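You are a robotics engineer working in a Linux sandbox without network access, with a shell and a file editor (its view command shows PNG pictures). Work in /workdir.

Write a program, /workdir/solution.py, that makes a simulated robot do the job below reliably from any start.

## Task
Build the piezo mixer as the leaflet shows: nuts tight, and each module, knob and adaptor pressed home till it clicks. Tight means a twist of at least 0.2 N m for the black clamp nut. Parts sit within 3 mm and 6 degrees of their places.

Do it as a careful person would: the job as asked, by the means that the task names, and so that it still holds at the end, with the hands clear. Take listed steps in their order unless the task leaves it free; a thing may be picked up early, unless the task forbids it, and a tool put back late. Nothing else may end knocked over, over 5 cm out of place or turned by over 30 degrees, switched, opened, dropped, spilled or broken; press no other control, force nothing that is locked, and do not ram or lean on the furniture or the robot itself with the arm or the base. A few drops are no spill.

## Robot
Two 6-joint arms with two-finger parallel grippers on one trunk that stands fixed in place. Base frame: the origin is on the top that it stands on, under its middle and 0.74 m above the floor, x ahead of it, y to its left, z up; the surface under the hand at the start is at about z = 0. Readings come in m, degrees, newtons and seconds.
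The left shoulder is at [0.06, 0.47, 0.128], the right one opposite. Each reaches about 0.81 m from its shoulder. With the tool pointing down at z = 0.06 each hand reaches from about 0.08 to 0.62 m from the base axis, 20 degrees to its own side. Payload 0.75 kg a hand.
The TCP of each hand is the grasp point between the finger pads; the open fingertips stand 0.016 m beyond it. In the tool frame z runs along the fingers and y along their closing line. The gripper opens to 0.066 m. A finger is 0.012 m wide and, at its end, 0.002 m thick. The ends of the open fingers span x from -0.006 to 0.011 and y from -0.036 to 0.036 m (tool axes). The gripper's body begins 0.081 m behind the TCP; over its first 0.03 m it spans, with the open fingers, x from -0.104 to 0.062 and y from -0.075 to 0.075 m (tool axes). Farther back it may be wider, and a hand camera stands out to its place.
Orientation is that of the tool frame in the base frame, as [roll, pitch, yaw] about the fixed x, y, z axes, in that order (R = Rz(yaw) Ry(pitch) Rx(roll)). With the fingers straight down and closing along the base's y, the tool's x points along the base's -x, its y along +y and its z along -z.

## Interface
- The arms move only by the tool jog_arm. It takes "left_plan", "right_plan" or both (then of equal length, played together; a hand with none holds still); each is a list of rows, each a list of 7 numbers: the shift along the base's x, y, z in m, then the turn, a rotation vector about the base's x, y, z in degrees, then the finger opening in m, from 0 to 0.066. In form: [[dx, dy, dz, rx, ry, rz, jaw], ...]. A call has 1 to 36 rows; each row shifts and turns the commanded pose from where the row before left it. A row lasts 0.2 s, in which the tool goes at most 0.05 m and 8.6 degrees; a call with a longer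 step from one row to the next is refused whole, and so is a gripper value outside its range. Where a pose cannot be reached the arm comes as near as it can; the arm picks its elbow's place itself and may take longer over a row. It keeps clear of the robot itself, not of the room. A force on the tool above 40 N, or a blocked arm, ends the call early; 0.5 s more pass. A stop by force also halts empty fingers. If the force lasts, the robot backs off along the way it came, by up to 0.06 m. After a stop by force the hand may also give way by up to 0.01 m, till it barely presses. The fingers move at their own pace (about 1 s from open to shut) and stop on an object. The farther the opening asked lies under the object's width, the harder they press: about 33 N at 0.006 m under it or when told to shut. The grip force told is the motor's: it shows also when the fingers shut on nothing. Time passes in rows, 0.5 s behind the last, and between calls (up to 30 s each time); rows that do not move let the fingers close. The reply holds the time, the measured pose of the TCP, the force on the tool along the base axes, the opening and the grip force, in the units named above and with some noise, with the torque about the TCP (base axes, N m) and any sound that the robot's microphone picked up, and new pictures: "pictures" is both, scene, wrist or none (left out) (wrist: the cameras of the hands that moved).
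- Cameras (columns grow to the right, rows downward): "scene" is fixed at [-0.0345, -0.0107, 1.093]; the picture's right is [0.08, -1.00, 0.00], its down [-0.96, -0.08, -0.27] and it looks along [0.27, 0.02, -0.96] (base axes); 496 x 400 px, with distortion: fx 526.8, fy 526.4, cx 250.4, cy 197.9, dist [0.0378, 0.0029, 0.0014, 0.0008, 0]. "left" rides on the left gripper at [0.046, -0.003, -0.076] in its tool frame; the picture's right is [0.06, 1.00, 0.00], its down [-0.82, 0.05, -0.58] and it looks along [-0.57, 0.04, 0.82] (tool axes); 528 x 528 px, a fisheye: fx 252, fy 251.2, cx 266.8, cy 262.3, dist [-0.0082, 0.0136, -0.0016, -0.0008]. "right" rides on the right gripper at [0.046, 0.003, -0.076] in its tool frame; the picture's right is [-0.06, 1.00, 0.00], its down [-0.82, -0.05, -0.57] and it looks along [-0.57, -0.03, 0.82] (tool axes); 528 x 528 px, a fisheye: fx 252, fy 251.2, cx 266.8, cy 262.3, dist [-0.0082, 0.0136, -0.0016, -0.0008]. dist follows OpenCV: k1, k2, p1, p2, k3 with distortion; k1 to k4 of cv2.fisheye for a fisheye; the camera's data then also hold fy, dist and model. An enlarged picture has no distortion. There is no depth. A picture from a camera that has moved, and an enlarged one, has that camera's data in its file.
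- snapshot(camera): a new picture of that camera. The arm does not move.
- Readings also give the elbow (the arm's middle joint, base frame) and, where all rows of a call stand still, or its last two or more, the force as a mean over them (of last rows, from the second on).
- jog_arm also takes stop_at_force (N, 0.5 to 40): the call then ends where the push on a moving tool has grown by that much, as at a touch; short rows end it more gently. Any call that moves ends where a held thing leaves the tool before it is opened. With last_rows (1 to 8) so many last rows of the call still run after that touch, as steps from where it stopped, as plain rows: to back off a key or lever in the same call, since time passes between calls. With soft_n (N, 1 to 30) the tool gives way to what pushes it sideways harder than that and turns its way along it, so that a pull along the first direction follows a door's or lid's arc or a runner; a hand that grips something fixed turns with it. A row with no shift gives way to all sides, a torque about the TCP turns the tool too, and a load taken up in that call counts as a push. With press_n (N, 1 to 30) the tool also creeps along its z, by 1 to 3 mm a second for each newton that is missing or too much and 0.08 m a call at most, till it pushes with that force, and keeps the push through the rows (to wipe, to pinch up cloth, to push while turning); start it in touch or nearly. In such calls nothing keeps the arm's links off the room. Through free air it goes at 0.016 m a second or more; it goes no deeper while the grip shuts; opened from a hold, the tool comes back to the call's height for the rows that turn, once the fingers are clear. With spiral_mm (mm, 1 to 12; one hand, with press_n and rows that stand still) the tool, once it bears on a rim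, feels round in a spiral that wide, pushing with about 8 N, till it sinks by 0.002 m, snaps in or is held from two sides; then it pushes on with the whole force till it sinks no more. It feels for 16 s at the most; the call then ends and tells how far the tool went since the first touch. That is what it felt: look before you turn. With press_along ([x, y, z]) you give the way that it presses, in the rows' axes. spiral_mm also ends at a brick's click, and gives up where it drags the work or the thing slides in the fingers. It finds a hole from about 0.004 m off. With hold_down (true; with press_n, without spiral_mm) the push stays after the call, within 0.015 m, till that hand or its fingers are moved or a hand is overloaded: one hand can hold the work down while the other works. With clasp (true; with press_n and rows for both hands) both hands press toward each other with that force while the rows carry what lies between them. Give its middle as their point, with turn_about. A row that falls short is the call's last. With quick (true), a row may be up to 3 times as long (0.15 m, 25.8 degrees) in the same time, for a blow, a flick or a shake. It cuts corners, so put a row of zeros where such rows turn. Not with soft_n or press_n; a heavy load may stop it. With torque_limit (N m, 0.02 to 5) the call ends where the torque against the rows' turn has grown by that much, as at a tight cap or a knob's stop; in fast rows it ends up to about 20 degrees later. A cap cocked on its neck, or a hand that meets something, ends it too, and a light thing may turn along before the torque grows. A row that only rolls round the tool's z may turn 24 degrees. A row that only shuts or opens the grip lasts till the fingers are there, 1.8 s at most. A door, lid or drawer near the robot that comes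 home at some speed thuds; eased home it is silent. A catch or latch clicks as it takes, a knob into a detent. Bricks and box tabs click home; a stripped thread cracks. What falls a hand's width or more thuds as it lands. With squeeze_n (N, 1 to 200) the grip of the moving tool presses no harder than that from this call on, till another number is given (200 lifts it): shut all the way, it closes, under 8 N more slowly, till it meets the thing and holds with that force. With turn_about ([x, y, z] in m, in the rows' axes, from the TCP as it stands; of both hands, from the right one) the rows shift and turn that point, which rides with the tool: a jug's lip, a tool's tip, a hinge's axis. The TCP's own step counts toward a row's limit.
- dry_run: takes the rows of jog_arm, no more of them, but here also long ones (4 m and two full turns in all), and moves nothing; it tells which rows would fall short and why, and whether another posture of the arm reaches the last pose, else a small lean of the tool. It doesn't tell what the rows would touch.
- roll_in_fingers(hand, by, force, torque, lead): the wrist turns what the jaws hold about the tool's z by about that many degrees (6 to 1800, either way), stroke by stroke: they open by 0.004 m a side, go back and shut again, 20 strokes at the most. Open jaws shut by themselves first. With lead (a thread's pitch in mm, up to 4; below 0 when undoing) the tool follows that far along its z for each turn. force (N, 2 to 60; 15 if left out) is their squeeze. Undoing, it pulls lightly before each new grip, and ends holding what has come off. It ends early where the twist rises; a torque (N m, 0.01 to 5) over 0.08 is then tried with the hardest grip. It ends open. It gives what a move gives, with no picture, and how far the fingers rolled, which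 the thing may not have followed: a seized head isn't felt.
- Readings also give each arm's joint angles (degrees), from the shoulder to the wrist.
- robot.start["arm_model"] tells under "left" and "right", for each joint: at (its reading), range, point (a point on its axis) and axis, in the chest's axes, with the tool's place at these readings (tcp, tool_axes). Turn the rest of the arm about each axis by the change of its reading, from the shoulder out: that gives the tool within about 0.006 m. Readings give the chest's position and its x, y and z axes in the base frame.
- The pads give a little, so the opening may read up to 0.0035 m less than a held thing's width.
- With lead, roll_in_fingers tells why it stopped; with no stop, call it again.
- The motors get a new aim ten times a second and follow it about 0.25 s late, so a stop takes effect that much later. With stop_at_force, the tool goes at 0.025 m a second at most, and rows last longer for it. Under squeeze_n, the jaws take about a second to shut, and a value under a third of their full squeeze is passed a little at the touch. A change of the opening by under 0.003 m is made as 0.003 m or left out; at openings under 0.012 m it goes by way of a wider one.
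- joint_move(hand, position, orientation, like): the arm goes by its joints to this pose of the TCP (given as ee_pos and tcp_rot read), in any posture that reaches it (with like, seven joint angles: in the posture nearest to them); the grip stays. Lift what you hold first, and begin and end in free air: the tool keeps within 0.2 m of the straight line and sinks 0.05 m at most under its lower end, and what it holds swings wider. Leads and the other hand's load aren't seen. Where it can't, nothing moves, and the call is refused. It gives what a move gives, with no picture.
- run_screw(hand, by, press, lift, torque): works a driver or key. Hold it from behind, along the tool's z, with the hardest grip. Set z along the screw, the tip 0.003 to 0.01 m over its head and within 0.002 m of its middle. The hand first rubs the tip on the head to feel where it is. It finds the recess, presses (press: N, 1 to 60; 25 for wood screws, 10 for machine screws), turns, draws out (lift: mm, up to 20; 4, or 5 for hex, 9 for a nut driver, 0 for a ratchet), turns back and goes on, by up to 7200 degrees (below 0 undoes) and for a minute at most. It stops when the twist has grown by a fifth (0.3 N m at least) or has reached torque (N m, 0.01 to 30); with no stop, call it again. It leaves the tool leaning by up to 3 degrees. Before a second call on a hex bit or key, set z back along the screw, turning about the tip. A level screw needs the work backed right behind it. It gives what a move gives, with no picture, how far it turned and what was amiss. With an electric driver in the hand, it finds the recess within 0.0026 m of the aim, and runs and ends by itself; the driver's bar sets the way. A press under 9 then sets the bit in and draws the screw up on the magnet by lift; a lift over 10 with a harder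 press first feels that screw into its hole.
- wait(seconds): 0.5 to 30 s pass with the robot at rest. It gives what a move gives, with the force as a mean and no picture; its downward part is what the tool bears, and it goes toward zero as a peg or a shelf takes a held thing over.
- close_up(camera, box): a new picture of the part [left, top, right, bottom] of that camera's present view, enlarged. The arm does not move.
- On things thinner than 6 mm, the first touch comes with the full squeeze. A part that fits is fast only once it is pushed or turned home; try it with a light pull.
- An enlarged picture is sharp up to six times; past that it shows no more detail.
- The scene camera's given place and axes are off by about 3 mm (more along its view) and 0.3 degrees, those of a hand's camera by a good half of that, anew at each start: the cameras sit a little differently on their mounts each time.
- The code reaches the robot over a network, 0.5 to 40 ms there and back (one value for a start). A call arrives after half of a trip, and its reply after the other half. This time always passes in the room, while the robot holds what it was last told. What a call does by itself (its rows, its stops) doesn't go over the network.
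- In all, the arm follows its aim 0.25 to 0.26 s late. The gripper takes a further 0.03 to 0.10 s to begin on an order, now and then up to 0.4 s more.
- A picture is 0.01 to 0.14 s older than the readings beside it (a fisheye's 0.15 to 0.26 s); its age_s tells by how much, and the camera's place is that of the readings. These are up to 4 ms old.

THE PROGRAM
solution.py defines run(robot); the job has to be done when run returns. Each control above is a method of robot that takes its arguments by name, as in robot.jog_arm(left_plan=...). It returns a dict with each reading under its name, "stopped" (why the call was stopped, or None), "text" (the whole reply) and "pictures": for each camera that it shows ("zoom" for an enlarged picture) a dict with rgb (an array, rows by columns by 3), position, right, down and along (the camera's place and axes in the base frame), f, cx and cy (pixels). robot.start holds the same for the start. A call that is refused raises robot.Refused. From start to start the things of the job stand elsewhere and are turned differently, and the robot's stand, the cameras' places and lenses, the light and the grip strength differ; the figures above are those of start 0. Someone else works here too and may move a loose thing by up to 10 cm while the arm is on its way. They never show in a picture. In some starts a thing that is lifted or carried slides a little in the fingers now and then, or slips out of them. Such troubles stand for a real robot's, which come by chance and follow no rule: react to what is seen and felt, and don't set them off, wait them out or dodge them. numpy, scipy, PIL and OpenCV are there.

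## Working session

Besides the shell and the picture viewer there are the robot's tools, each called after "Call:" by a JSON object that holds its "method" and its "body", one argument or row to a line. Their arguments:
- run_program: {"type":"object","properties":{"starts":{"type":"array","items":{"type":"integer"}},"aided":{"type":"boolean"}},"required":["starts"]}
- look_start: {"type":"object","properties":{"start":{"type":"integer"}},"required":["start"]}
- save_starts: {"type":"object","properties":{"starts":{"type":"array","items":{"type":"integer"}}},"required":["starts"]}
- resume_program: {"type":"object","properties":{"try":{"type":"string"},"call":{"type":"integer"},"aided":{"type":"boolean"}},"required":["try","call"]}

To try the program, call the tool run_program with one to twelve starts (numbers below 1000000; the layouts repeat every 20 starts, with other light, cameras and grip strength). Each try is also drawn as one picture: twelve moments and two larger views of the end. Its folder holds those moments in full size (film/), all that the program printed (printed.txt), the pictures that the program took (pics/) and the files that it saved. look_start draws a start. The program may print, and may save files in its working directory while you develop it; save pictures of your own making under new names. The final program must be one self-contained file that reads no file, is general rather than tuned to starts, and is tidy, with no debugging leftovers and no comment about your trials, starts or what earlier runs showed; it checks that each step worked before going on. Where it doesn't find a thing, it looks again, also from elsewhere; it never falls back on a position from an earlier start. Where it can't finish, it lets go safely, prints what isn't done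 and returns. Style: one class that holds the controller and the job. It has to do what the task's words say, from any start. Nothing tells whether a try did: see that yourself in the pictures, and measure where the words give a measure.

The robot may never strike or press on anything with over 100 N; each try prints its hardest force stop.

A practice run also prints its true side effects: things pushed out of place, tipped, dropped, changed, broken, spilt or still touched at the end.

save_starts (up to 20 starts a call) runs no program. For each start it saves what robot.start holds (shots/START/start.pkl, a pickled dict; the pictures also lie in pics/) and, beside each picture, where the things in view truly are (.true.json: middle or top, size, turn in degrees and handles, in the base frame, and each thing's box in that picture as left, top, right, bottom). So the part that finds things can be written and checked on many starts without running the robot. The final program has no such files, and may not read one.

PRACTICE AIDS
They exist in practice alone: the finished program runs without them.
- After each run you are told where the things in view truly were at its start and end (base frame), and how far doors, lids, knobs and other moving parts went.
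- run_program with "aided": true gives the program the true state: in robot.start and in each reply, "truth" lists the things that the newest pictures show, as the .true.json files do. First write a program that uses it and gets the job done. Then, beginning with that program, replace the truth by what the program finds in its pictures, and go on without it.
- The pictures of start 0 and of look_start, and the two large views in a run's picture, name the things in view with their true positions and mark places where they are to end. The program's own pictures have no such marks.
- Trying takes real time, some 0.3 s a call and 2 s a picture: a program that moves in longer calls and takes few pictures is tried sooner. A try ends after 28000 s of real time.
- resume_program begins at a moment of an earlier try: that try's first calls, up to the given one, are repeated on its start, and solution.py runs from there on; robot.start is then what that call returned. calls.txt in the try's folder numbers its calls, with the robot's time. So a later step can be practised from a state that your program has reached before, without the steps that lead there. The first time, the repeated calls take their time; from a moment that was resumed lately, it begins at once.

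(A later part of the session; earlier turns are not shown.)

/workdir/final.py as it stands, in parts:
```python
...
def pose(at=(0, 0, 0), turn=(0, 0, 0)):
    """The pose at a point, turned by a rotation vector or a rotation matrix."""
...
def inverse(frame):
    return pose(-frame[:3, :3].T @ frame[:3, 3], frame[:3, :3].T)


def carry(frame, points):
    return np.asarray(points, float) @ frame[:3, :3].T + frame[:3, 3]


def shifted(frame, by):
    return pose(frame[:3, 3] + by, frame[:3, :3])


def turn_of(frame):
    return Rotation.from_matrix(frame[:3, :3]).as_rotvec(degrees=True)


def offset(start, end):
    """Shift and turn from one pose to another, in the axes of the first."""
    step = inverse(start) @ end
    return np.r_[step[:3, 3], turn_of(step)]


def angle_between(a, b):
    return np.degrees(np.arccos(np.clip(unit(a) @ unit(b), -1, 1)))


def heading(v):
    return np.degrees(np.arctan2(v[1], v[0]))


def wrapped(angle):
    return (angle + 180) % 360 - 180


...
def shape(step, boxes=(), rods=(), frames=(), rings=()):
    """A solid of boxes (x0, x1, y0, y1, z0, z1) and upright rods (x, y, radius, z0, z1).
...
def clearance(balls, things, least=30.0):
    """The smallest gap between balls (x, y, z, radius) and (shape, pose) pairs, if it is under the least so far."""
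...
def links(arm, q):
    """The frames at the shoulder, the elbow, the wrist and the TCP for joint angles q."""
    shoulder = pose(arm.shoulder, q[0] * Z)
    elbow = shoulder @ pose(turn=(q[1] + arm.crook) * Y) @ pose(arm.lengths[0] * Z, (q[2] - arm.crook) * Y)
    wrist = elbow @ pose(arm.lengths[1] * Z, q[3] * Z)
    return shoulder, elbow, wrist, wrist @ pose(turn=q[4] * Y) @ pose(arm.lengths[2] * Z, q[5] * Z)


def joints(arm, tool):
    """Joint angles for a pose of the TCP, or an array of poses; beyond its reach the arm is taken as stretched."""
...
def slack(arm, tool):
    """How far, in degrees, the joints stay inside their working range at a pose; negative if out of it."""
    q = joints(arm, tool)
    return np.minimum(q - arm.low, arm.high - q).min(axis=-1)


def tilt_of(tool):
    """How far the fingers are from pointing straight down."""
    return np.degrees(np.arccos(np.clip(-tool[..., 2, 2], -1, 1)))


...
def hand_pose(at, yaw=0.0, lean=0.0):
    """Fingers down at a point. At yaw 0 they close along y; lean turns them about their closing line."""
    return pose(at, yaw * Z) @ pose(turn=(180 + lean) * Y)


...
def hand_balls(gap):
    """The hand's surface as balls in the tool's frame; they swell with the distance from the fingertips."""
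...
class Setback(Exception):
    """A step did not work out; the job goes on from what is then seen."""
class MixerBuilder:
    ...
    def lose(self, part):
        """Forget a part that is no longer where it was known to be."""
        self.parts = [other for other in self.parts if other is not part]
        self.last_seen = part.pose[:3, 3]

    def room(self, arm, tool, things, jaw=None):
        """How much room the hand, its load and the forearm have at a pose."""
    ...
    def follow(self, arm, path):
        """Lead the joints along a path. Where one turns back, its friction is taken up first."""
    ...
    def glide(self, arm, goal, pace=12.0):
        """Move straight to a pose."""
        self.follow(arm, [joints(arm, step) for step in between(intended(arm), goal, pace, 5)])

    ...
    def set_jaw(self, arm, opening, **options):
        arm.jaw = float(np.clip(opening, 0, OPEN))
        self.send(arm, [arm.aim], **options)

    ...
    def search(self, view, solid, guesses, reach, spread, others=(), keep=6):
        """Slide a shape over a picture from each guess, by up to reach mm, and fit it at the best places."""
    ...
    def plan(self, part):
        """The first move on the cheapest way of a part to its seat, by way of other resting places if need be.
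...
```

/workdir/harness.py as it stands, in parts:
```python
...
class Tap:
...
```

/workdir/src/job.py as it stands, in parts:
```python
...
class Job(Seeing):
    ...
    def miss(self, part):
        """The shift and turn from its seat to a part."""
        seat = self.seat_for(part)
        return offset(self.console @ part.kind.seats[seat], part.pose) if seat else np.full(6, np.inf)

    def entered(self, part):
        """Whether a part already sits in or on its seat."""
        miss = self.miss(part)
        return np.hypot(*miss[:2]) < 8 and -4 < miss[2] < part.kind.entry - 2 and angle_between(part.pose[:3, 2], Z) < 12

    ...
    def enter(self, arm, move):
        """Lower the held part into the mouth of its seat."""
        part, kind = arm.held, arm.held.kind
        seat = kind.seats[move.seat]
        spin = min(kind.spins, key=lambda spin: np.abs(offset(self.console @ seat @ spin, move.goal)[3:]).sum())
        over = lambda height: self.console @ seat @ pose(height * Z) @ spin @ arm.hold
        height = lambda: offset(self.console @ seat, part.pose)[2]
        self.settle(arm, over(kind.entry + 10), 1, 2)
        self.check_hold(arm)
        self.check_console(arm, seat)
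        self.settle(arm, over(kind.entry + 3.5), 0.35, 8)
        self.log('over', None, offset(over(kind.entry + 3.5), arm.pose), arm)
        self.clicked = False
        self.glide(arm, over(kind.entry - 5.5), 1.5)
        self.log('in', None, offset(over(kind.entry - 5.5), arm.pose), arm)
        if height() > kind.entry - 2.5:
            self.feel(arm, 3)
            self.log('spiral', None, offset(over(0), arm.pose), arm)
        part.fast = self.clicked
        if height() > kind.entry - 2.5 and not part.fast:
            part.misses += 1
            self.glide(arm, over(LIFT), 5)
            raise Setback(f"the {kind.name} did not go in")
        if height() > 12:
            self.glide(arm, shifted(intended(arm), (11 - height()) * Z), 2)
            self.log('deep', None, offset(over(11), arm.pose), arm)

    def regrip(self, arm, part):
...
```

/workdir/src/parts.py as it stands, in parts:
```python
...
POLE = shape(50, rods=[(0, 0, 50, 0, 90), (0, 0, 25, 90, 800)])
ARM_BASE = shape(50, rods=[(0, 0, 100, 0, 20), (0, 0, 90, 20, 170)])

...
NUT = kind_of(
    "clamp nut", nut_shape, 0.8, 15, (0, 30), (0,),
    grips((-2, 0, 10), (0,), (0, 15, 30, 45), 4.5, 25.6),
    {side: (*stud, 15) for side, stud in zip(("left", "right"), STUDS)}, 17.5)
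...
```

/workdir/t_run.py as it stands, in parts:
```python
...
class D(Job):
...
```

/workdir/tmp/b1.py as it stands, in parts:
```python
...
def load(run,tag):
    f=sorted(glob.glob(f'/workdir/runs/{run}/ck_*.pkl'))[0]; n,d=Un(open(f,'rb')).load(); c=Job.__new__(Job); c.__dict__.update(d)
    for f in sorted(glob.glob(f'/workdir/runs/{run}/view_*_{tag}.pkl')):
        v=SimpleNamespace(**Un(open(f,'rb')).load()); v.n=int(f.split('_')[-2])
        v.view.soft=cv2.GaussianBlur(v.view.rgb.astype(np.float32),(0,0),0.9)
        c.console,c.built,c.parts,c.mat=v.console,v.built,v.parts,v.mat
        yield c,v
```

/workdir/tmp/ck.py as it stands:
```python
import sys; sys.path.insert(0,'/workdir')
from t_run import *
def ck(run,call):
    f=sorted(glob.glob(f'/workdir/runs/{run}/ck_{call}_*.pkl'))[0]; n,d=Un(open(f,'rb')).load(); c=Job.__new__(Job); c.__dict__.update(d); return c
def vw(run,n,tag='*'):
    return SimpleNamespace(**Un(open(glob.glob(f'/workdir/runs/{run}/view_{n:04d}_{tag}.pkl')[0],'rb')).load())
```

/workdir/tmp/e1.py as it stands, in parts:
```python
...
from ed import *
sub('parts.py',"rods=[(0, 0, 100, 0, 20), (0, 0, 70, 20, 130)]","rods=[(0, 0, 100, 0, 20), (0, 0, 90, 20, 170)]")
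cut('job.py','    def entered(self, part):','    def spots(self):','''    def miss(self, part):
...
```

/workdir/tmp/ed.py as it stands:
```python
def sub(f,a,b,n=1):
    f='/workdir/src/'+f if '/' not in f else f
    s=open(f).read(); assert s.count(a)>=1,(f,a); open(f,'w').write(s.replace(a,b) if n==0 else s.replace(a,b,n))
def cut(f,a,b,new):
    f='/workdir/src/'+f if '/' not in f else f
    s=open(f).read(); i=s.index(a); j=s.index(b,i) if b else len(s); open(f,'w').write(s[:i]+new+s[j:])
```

```bash
cd /workdir/tmp && cat > q1.py <<'EOF'
from ck import *
c=ck('039_start238',644); arm=c.arms['right']
c2=ck('039_start238',654); a2=c2.arms['right']
tools=[t for a,t in c.failures]+[c2.attempt[1]]
base=[(ARM_BASE,pose(arm.shoulder*(1,1,0)))]
for t in tools:
    q=joints(arm,t); sh,el,wr,tc=links(arm,q)
    hb=hand_balls(36); P=carry(t,hb[:,:3]); r=np.hypot(*(P[:,:2]-arm.shoulder[:2]).T)
    k=r.argmin()
    print(np.round(q),'tool z',np.round(t[:3,2],2),'x',np.round(t[:3,0],2),'wrist r,z',round(np.hypot(*(wr[:2,3]-arm.shoulder[:2]))),round(wr[2,3]),'hand min r',round(r[k]),'z',round(P[k,2]),'local',np.round(hb[k,:3]),'room',round(c.room(arm,t,base,36)))
print(arm.low,arm.high,arm.lengths)
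EOF
python q1.py
```

```text
[ 41. -13. 151.  -9.  56. -17.] tool z [-0.08 -0.25 -0.97] x [-0.42 -0.87  0.26] wrist r,z 192 213 hand min r 101 z 104 local [ 62.  22. -70.] room 4
[ 56.  -4. 147. -20.  63. -21.] tool z [ 0.03 -0.5  -0.87] x [ 0.01 -0.87  0.5 ] wrist r,z 217 191 hand min r 102 z 97 local [ 32.  75. -75.] room 2
[ 58.  -5. 148. -21.  63. 159.] tool z [ 0.06 -0.5  -0.87] x [-0.03  0.87 -0.5 ] wrist r,z 212 194 hand min r 98 z 99 local [-32. -75. -75.] room 2
[   7.   -4.  146.   18.   64. -157.] tool z [-0.44  0.22 -0.87] x [ 0.77 -0.41 -0.5 ] wrist r,z 222 193 hand min r 106 z 101 local [-32.  75. -75.] room 2
[ 39. -13. 150.  -7.  56. -20.] tool z [-0.12 -0.22 -0.97] x [-0.44 -0.86  0.26] wrist r,z 195 212 hand min r 102 z 103 local [ 62.  22. -70.] room 3
[ 44.  -1. 142. -10.  67. 166.] tool z [-0.23 -0.44 -0.87] x [ 0.37  0.78 -0.5 ] wrist r,z 243 194 hand min r 101 z 154 local [-106.  -25.  -92.] room 3
[-169.  -98.   20. -120.   18. -169.] [169.  64. 172. 169. 120. 169.] [305.87 299.99 199.72]
```

```bash
cd /workdir && cp solution.py tmp/stub.py && cat > solution.py <<'EOF'
import sys; sys.path.insert(0,'/workdir')
from t_run import *
def run(robot):
    c=D(Tap(robot)); Tap.calls=5000; Tap.secs=1e9; arm=c.arms['right']; rng=np.random.default_rng(0); out=[]
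    c.follow(arm,np.linspace(arm.meant,joints(arm,hand_pose(arm.shoulder*(1,1,0)+(260,80,120),20)),25)[1:])
    k=0
    while len(out)<900:
        r,b=rng.uniform(90,230),np.radians(rng.uniform(-30,100))
        t=hand_pose(arm.shoulder*(1,1,0)+(r*np.cos(b),r*np.sin(b),rng.uniform(12,70)),rng.uniform(-180,180),rng.choice([0,10,20,30,45])*rng.choice([-1,1]))
        if slack(arm,t)<3: continue
        qs=np.linspace(joints(arm,arm.aim),joints(arm,t),5); P=[links(arm,q)[3] for q in qs]; P[0]=arm.aim
        rows=[[*((e-s)[:3,3]/1000).tolist(),*turn_of(e@inverse(s)).tolist(),0.036] for s,e in zip(P,P[1:])]
        try: rep=robot.dry_run(right_plan=rows)
        except robot.Refused as e: print('ref',e); k+=1; assert k<5; continue
        out.append((t,rep['text']))
    pickle.dump(out,open('dry.pkl','wb'))
    for t,x in out[:3]: print(x[:400])
EOF
python -c "import solution"
```

```text
(no output)
```

Call:
{"method": "run_program", "body": {
  "starts": [238],
  "aided": true
}}

```text
start 238: the program ran to its end; ended at 16 s after 901 calls; force stops 0; side effects: none; picture: runs/040_start238/film.png
truly, at the start (base frame, m): locking bar middle [0.448, -0.04, 0.021], turned -90.0 degrees; red module middle [0.438, 0.327, 0.018], turned 108.0 degrees; yellow module middle [0.383, -0.392, 0.023], turned -130.0 degrees; green module middle [0.362, 0.241, 0.025], turned 83.0 degrees; blue module middle [0.371, -0.27, 0.032], turned -90.0 degrees; white module middle [0.37, 0.13, 0.032], turned -86.0 degrees; red gain knob middle [0.142, 0.198, 0.009], turned -88.0 degrees; yellow gain knob middle [0.236, 0.234, 0.018], turned 152.0 degrees; green gain knob middle [0.255, -0.291, 0.018], turned 96.0 degrees; blue gain knob middle [0.193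, 0.245, 0.018], turned -178.0 degrees; white master knob middle [0.277, -0.418, 0.009], turned -37.0 degrees; gold jack adaptor middle [0.199, 0.026, 0.041], turned -88.0 degrees; gold jack adaptor middle [0.199, -0.018, 0.041], turned -89.0 degrees; gold jack adaptor middle [0.199, -0.062, 0.041], turned -91.0 degrees; gold jack adaptor middle [0.199, -0.106, 0.041], turned -91.0 degrees; black clamp nut middle [0.471, -0.307, 0.016], turned -63.0 degrees
truly, at the end (base frame, m): locking bar middle [0.448, -0.04, 0.021], turned -90.0 degrees; red module middle [0.438, 0.327, 0.018], turned 108.0 degrees; yellow module middle [0.383, -0.392, 0.023], turned -130.0 degrees; green module middle [0.362, 0.241, 0.025], turned 83.0 degrees; blue module middle [0.371, -0.27, 0.032], turned -90.0 degrees; white module middle [0.37, 0.13, 0.032], turned -86.0 degrees; red gain knob middle [0.142, 0.198, 0.009], turned -88.0 degrees; yellow gain knob middle [0.236, 0.234, 0.018], turned 152.0 degrees; green gain knob middle [0.255, -0.291, 0.018], turned 96.0 degrees; blue gain knob middle [0.193, 0.245, 0.018], turned -178.0 degrees; white master knob middle [0.277, -0.418, 0.009], turned -37.0 degrees; gold jack adaptor middle [0.199, 0.026, 0.041], turned -88.0 degrees; gold jack adaptor middle [0.199, -0.018, 0.041], turned -89.0 degrees; gold jack adaptor middle [0.199, -0.062, 0.041], turned -91.0 degrees; gold jack adaptor middle [0.199, -0.106, 0.041], turned -91.0 degrees; black clamp nut middle [0.471, -0.307, 0.016], turned -63.0 degrees
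every row is in reach
every row is in reach
right hand would fall short: row 3, 4 (row 3: the arm would meet the robot's body; short by 0.012 m and 2.0 degrees; no clear posture reaches the last pose from here)
```

```bash
cd /workdir && cp tmp/stub.py solution.py && cd tmp && cat > q2.py <<'EOF'
from ck import *
import re, collections
c=ck('039_start238',644); arm=c.arms['right']
out=pickle.load(open('/workdir/runs/040_start238/dry.pkl','rb'))
print(collections.Counter(re.sub(r'[\d.]+','#',x)[:110] for t,x in out).most_common(8))
F=[];y=[]
for t,x in out:
    last=bool(re.search(r'row [\d, to-]*4 \(',x))
    if 'short' in x and not last: continue
    q=joints(arm,t); sh,el,wr,tc=links(arm,q)
    s=arm.shoulder*(1,1,0)
    F.append(dict(t=t,q=q,wr=wr[:3,3]-s,loc=shifted(t,-s),el=el[:3,3]-s)); y.append(last)
y=np.array(y); print(len(y),y.sum())
def best(v,name):
    o=np.argsort(v); e=[(np.sum(~y[o[:k]])+np.sum(y[o[k:]])) for k in range(len(v))]; k=int(np.argmin(e)); return e[k],round(v[o[k]],1),name,round(v[y].max(),1),round(v[~y].min(),1)
R=[best(-np.array([f['q'][2] for f in F]),'elbow'),best(np.array([np.hypot(*f['wr'][:2]) for f in F]),'wrist r')]
hb=hand_balls(36)
R.append(best(np.array([np.hypot(*carry(f['loc'],hb[:,:3])[:,:2].T).min() for f in F]),'hand r'))
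R.append(best(np.array([clearance(np.column_stack([carry(f['loc'],hb[:,:3]),hb[:,3]]),[(ARM_BASE,pose())],300) for f in F]),'room'))
for z in range(0,-200,-20):
    for x in (-40,-20,0,20): R.append(best(np.array([np.hypot(*carry(f['loc'],(x,0,z))[:2]) for f in F]),f'axis pt x{x} z{z}'))
for r in sorted(R)[:8]+R[:4]: print(r)
pickle.dump((F,y),open('dryF.pkl','wb'))
EOF
python q2.py
```

```text
[('every row is in reach', 466), ("right hand would fall short: row # (row #: the arm would meet the robot's body; short by # m and # degrees; no", 278), ("right hand would fall short: row #, # (row #: the arm would meet the robot's body; short by # m and # degrees;", 154), ("right hand would fall short: row #, #, # (row #: the arm would meet the robot's body; short by # m and # degre", 1), ("right hand would fall short: row # (row #: the arm would meet the robot's body; short by # m and # degrees; an", 1)]
900 434
(np.int64(84), np.float64(162.2), 'axis pt x0 z-40', np.float64(212.6), np.float64(124.5))
(np.int64(87), np.float64(161.1), 'axis pt x0 z-20', np.float64(218.5), np.float64(127.5))
(np.int64(88), np.float64(166.6), 'axis pt x0 z-60', np.float64(206.7), np.float64(117.9))
(np.int64(97), np.float64(166.4), 'axis pt x0 z-80', np.float64(200.9), np.float64(111.2))
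(np.int64(100), np.float64(165.5), 'axis pt x-20 z-40', np.float64(198.8), np.float64(128.5))
(np.int64(103), np.float64(155.1), 'axis pt x0 z0', np.float64(224.5), np.float64(127.5))
(np.int64(103), np.float64(170.4), 'axis pt x-20 z-60', np.float64(193.1), np.float64(125.4))
(np.int64(104), np.float64(162.2), 'axis pt x-20 z-20', np.float64(205.6), np.float64(130.6))
(np.int64(195), np.float64(-152.4), 'elbow', np.float64(-135.7), np.float64(-166.3))
(np.int64(212), np.float64(168.2), 'wrist r', np.float64(271.6), np.float64(72.2))
(np.int64(130), np.float64(86.2), 'hand r', np.float64(124.8), np.float64(11.2))
(np.int64(128), np.float64(-9.2), 'room', np.float64(29.3), np.float64(-55.8))
```

```bash
cd /workdir/tmp && cat > q3.py <<'EOF'
from ck import *
from scipy.optimize import minimize
F,y=pickle.load(open('dryF.pkl','rb'))
L=np.array([f['loc'] for f in F])
im=np.full((600,1200,3),255,np.uint8)
for f,b in zip(F,y):
    p=carry(f['loc'],(0,0,-40)); col=(0,0,255) if b else (0,160,0)
    cv2.circle(im,(int(100+2*p[0]),int(480-2*p[1])),3,col,-1)
    d=f['loc'][:2,0]; a=wrapped(heading(d)-heading(p))
    cv2.circle(im,(int(900+1.6*a),int(700-2.6*np.hypot(*p[:2]))),3,col,-1)
cv2.circle(im,(100,480),5,(0,0,0),-1)
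cv2.imwrite('m.png',im)
EOF
python q3.py
```

```text
(no output)
```

View /workdir/tmp/m.png

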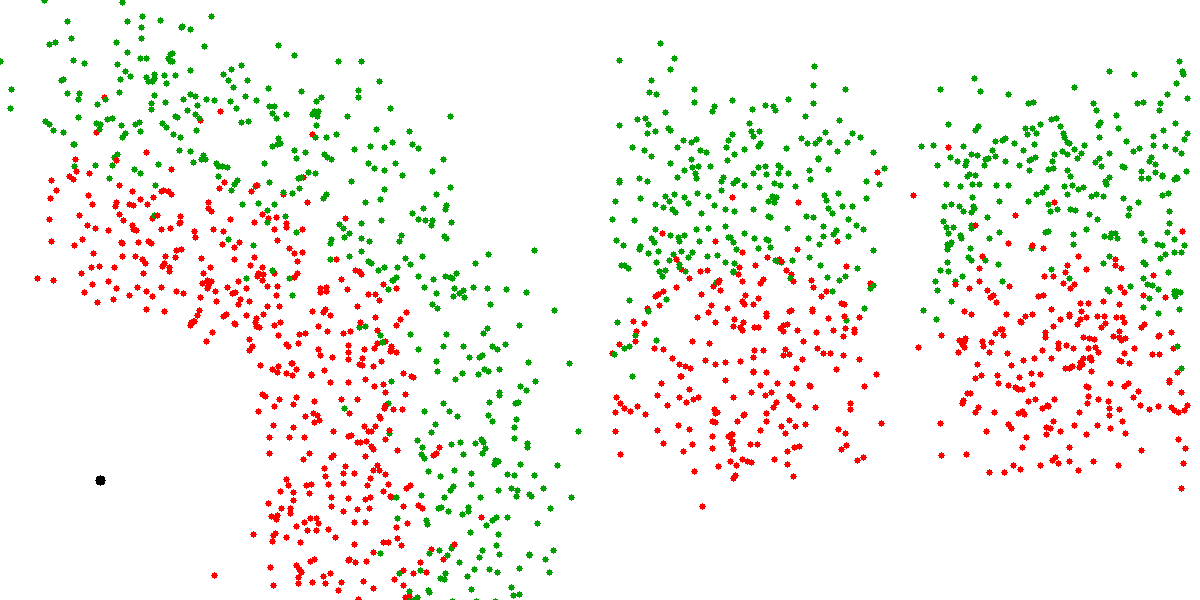

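```bash
cd /workdir/tmp && cat > q4.py <<'EOF'
from ck import *
from scipy.optimize import minimize
F,y=pickle.load(open('dryF.pkl','rb'))
L=np.array([f['loc'] for f in F])
hb=hand_balls(36)
P=np.einsum('nij,kj->nki',L[:,:3,:3],hb[:,:3])+L[:,None,:3,3]
def err(v):
    o=np.argsort(v); cs=np.cumsum(~y[o]); tp=y.sum()-np.cumsum(y[o]); k=np.argmin(cs+tp); return int(cs[k]+tp[k]),round(v[o[k]],1),round(v[y].max(),1)
res=[]
for H in (20,40,60,80,100,130,170,220):
  for R in (0,40,80,110):
    d=np.hypot(np.maximum(np.hypot(P[...,0],P[...,1])-R,0),np.maximum(P[...,2]-H,0))
    res.append((err((d-hb[:,3]).min(axis=1)),'balls',H,R))
print(*sorted(res)[:5],sep='\n')
def pts(p): return np.einsum('nij,j->ni',L[:,:3,:3],np.array(p,float))+L[:,:3,3]
def dist(p,H):
    q=pts(p); return np.hypot(np.hypot(q[:,0],q[:,1]),np.maximum(q[:,2]-H,0))
def model(x):
    H=x[0]
    return np.min([dist((x[1],0,x[2]),H)-x[3],dist((x[4],x[5],x[6]),H)-x[7],dist((x[4],-x[5],x[6]),H)-x[7],dist((x[8],0,x[9]),H)-x[10],dist((x[11],0,x[12]),H)-x[13]],axis=0)
def loss(x,s): 
    m=model(x)*np.where(y,-1,1); return np.logaddexp(0,-m/s).sum()
x=np.array([130,0,0,130, 0,40,-90,125, -70,-110,120, 46,-80,110.])
for s in (8,4,2): x=minimize(loss,x,args=(s,),method='Powell').x
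print(np.round(x),err(model(x)))
EOF
python q4.py
```

```text
((67, np.float64(19.5), np.float64(34.4)), 'balls', 40, 110)
((68, np.float64(13.1), np.float64(24.5)), 'balls', 60, 110)
((73, np.float64(51.5), np.float64(68.6)), 'balls', 20, 80)
((74, np.float64(45.7), np.float64(59.5)), 'balls', 40, 80)
((83, np.float64(3.4), np.float64(15.6)), 'balls', 80, 110)
[  22.  -12.   18.  137.   -2.   36.  -40.  150.  -63. -194.  190.   47. -194.  184.] (35, np.float64(-1.6), np.float64(14.4))
```

```bash
cd /workdir/tmp && cat > q5.py <<'EOF'
from ck import *
import ctl
F,y=pickle.load(open('dryF.pkl','rb'))
c=ck('039_start238',644); arm=c.arms['right']
c2=ck('039_start238',654)
tools=[t for a,t in c.failures]+[c2.attempt[1]]
hb=hand_balls(36)
for rods in ([(0,0,100,0,20),(0,0,90,20,170)],[(0,0,120,0,60),(0,0,85,60,170)],[(0,0,115,0,70),(0,0,80,70,170)],[(0,0,125,0,55),(0,0,80,55,170)]):
    B=shape(50,rods=rods)
    room=lambda t: clearance(np.column_stack([carry(t,hb[:,:3]),hb[:,3]]),[(B,pose())],300)
    v=np.array([room(f['loc']) for f in F])
    print(rods,[f'{a}:{y[(v>=a)&(v<b)].mean():.2f}' for a,b in ((-20,-10),(-10,-3),(-3,2),(2,7),(7,12),(12,20),(20,30))],np.round([room(shifted(t,-arm.shoulder*(1,1,0))) for t in tools]))
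    ctl.ARM_BASE=B
    c=ck('039_start238',597); p=[p for p in c.parts if p.kind is NUT][0]; m=c.plan(p)
    if m: t=p.pose@m.hold; print('  ',round(m.cost),np.round(joints(m.arm,t)),round(tilt_of(t)),round(room(shifted(t,-arm.shoulder*(1,1,0)))))
EOF
python q5.py
```

```text
[(0, 0, 100, 0, 20), (0, 0, 90, 20, 170)] ['-20:0.64', '-10:0.44', '-3:0.30', '2:0.37', '7:0.07', '12:0.16', '20:0.09'] [ 6.  6.  2. 11.  7.  4.]
   28 [ 41. -13. 151.  -9.  56. -17.] 15 6
[(0, 0, 120, 0, 60), (0, 0, 85, 60, 170)] ['-20:0.70', '-10:0.61', '-3:0.37', '2:0.19', '7:0.03', '12:0.00', '20:0.00'] [-3. -4. -3. -0. -2.  9.]
   31 [ 37. -13. 150.  -6.  57.  -8.] 15 6
[(0, 0, 115, 0, 70), (0, 0, 80, 70, 170)] ['-20:0.74', '-10:0.63', '-3:0.42', '2:0.30', '7:0.14', '12:0.02', '20:0.00'] [ 0. -1. -0.  5.  1. 14.]
   30 [ 52.  -2. 145. -16.  65. -16.] 31 6
[(0, 0, 125, 0, 55), (0, 0, 80, 55, 170)] ['-20:0.77', '-10:0.60', '-3:0.41', '2:0.26', '7:0.08', '12:0.00', '20:0.00'] [-6. -7. -7. -4. -5.  8.]
   31 [ 37. -13. 150.  -6.  57.  -8.] 15 2
```

```bash
cd /workdir && python - <<'EOF'
import sys; sys.path.insert(0,'/workdir/tmp')
from ed import *
sub('parts.py',"rods=[(0, 0, 100, 0, 20), (0, 0, 90, 20, 170)]","rods=[(0, 0, 120, 0, 60), (0, 0, 85, 60, 170)]")
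sub('job.py',"and -4 < miss[2] < part.kind.entry - 2","and -15 < miss[2] < part.kind.entry - 2")
sub('job.py','''            raise Setback(f"the {kind.name} did not go in")
''','''            raise Setback(f"the {kind.name} did not go in")
        if angle_between(part.pose[:3, 2], Z) > 1.5 and not part.fast:
            self.glide(arm, pose(part.pose[:3, 3], (self.console @ spin)[:3, :3]) @ arm.hold, 1.5)
            self.log('upright', None, offset(over(0), arm.pose), arm)
''')
EOF
f(){ grep -n -B$2 -A$3 "$4" runs/039_start$1/log.txt | grep -v "== check\|both\|look\|hunt" | sed 's/  */ /g; s/\[ /[/g' | cut -c1-${5:-200}; }; echo 232; f 232 8 9 "Trying.*slipped" 200; f 232 12 3 "Trying.*nut" 130;  echo 236; f 236 7 9 "Trying" 200
```

```text
232
226-[293] held white module 0.61/84 [102.2 67.3 77.2] tilt 0 yaw -0 d [0.27 0.3 -0.3 -0.05 0.06 0.01] 0.61/72 0.61/84
227-[300] down [101.71 67.97 25.68] F [0.6 -0.5 6.5] gap 23.4
229-[302] move white module right w23.6 tilt 0->0 cost 12 white
230-[308] near white module 0.67/111 [101.5 69.1 28. ] tilt 0 yaw -0 d [-0.18 1.09 2.36 0.06 -0.39 0.08]
231-[310] at [-0.34 0.04 -1.83 0.14 -0.28 -0.21] F [0.6 1.9 2.6] gap 37.3
232-[313] shut [-1.13 -0.22 0.28 0.15 -0.38 -0.22] F [0.9 5.9 5.4] gap 23.4
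233-[314] jog_arm {} stopped in row 10 (right hand): the held thing left the tool; the commanded pose is now the measured one
234:Trying again: the module slipped out of the right hand.
--
267-[369] console 0.81 [0.62 0.35 1.01 -0.11 0.07 -0.11]
268-[370] seated white module 0.79/166 [347.6 -113.2 45.6] tilt 0 yaw 0 d [1.32 0.29 1.01 -0.02 -0.2 -0.06] [-0.06 -0.2 0.35 -0.05 0.01 0.02] [0. 0.09 0.02 0. ]
270-[370] move blue module right w23.6 tilt 39->39 cost 26 [102.1 68. 26.7] tilt 0 yaw 30
271-[373] near blue module 0.83/306 [398.9 -401.2 15.4] tilt 79 yaw -1 d [0.6 1.01 -0.47 -0.86 -0.33 0.11]
272-[375] at [-0.15 0.17 -0.22 0.05 -0.38 0.1 ] F [1.4 1.1 1.4] gap 37.3
273-[377] shut [-0.12 0.27 -0.07 -0.05 -0.39 0.09] F [-1.8 -0.8 1.6] gap 23.4
274-[378] jog_arm {} stopped in row 12 (right hand): the held thing left the tool; the commanded pose is now the measured one
275:Trying again: the module slipped out of the right hand.
282-[386] found blue module 0.78/199 [396.4 -435.5 14. ] tilt 77 yaw -14 d 
283-[386] found blue module 0.74/189 [396.4 -435.6 13.6] tilt 79 yaw -14 d 
284-[386] move blue module right w23.6 tilt 32->45 cost 27 [102.6 -221.7 26.8] tilt 0 yaw 0
397-[637] nut clamp nut 0.85/77 [381.8 -149.3 61. ] tilt 0 yaw -60 d [-0.05 -0.84 -0.89 0.03 0.05 -0. ]
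398-[640] shut [1.17 -0.9 -0.64 -0.26 0.15 -0. ] F [-0.4 -0.1 1.5] gap 24.8
399-[641] jog_arm {'torque_limit': 0.15} stopped in row 25 (right hand): the torque grew by the amount asked; the commanded pose i
400-[641] stroke True 122 -0.19 F [1.9 2.2 3.1] gap 24.4
401-[645] nut clamp nut 0.85/77 [381.4 -150.2 60.3] tilt 1 yaw -60 d [0.59 -0.89 -0.76 -0.15 -0.05 0. ]
402-[650] shut [2.18 -1.07 0.66 -0.14 0.02 -0. ] F [-2. 1.3 1.3] gap 25.1
403-[651] twist 0.1 F [-1.3 1.6 1.3] gap 24.8
404-[652] twist 0.3 F [0.1 1.4 1.8] gap 24.4
405-[653] twist 0.41 F [-0.7 1.8 1.2] gap 24.4
406-[653] home [-0.35 0.2 0.69 -0.08 0.46 -60.16] F [-0.7 1.8 1.2] gap 24.4 True
407-[656] console 0.63 [-0.29 1.62 -2.21 0.03 0.18 -0.5 ]
408-[657] seated clamp nut 0.75/58 [382.1 -148.8 60.7] tilt 1 yaw -0 d [-0.85 1.32 0.47 -0.33 0.28 59.65] [0.65 -0.02 3.36 -0.02 0
409:Trying again: the clamp nut is not quite home.
411-[658] move clamp nut right w25.6 tilt 1->0 cost 12 right
412-[661] near clamp nut 0.78/57 [381.9 -148.3 60.2] tilt 1 yaw 86 d [0.51 0.24 -0.49 -1.36 0.79 0.03]
236
126- yellow knob [278. 426.7 0.1] tilt 1 yaw 0 164 [0. 0.61 0. 0. ]
128-[148] move red module left w23.6 tilt 33->45 cost 26 [101.9 191.9 26.9] tilt 0 yaw 0
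129-[152] near red module 0.69/123 [417.3 255.6 25.7] tilt 79 yaw 20 d [-0.05 -0.56 0.35 -0.14 -0.08 0.36]
130-[155] at [1.02 0.77 -0.63 0.31 0.01 0.02] F [-4.2 1. 1.9] gap 38.0
131-[157] shut [0.41 1.3 -0.39 0.06 0. 0.1 ] F [0.9 0.2 -0.6] gap 23.2
132-[158] jog_arm {} stopped in row 13 (left hand): the held thing left the tool; the commanded pose is now the measured one
133:Trying again: the module slipped out of the left hand.
140-[168] found red module 0.79/259 [396.9 302.3 24.6] tilt 78 yaw 30 d 
141-[168] found red module 0.75/231 [395.9 302. 25.1] tilt 78 yaw 30 d 
142-[168] move red module left w23.6 tilt 39->39 cost 27 [101.9 191.9 26.9] tilt 0 yaw 0
```

```bash
cd /workdir && cat > t_slip.py <<'EOF'
from t_run import *
import job
ST=int(os.getcwd().split('start')[-1]) if 'start' in os.getcwd() else 0
class S(D):
    kind=None; drops=1
    def step(s,kind):
        if kind is not s.kind: return
        if kind is ADAPTOR and not hasattr(s,'rng'):
            for k in ('IN 3','IN 4'): s.unfilled['adaptor'].pop(k)
            for p in [p for p in s.parts if p.kind is ADAPTOR][:0]: s.lose(p)
        if not hasattr(s,'rng'): s.rng=np.random.default_rng(ST); s.todo=s.drops
        super().step(kind)
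    def check_hold(s,arm):
        if s.todo:
            s.todo-=1; part=arm.held
            if part.kind is ADAPTOR:   # the others are taken as used up
                s.unfilled['adaptor']=dict(ADAPTOR.seats)
            d=s.rng.normal(0,14,3)*(1,1,0); tw=s.rng.normal(0,1,3)*((3,14,6) if part.kind is BAR else (10,10,0))
            s.glide(arm,pose(arm.pose[:3,3]+d,pose(turn=tw)[:3,:3]@arm.pose[:3,:3]),6)
            arm.held=None; s.attempt=None; s.set_jaw(arm,OPEN); s.lose(part); print('DROP',d,tw)
            raise Setback('test drop')
        return super().check_hold(arm)
_run=run
def run(robot):
    S.kind=BAR if ST%2 else ADAPTOR
    _run(robot,S)
EOF
cat > solution.py <<'EOF'
import sys; sys.path.insert(0,'/workdir')
from t_slip import *
Tap.calls=620; Tap.secs=1800
EOF
python -c "import solution"
```

```text
(no output)
```

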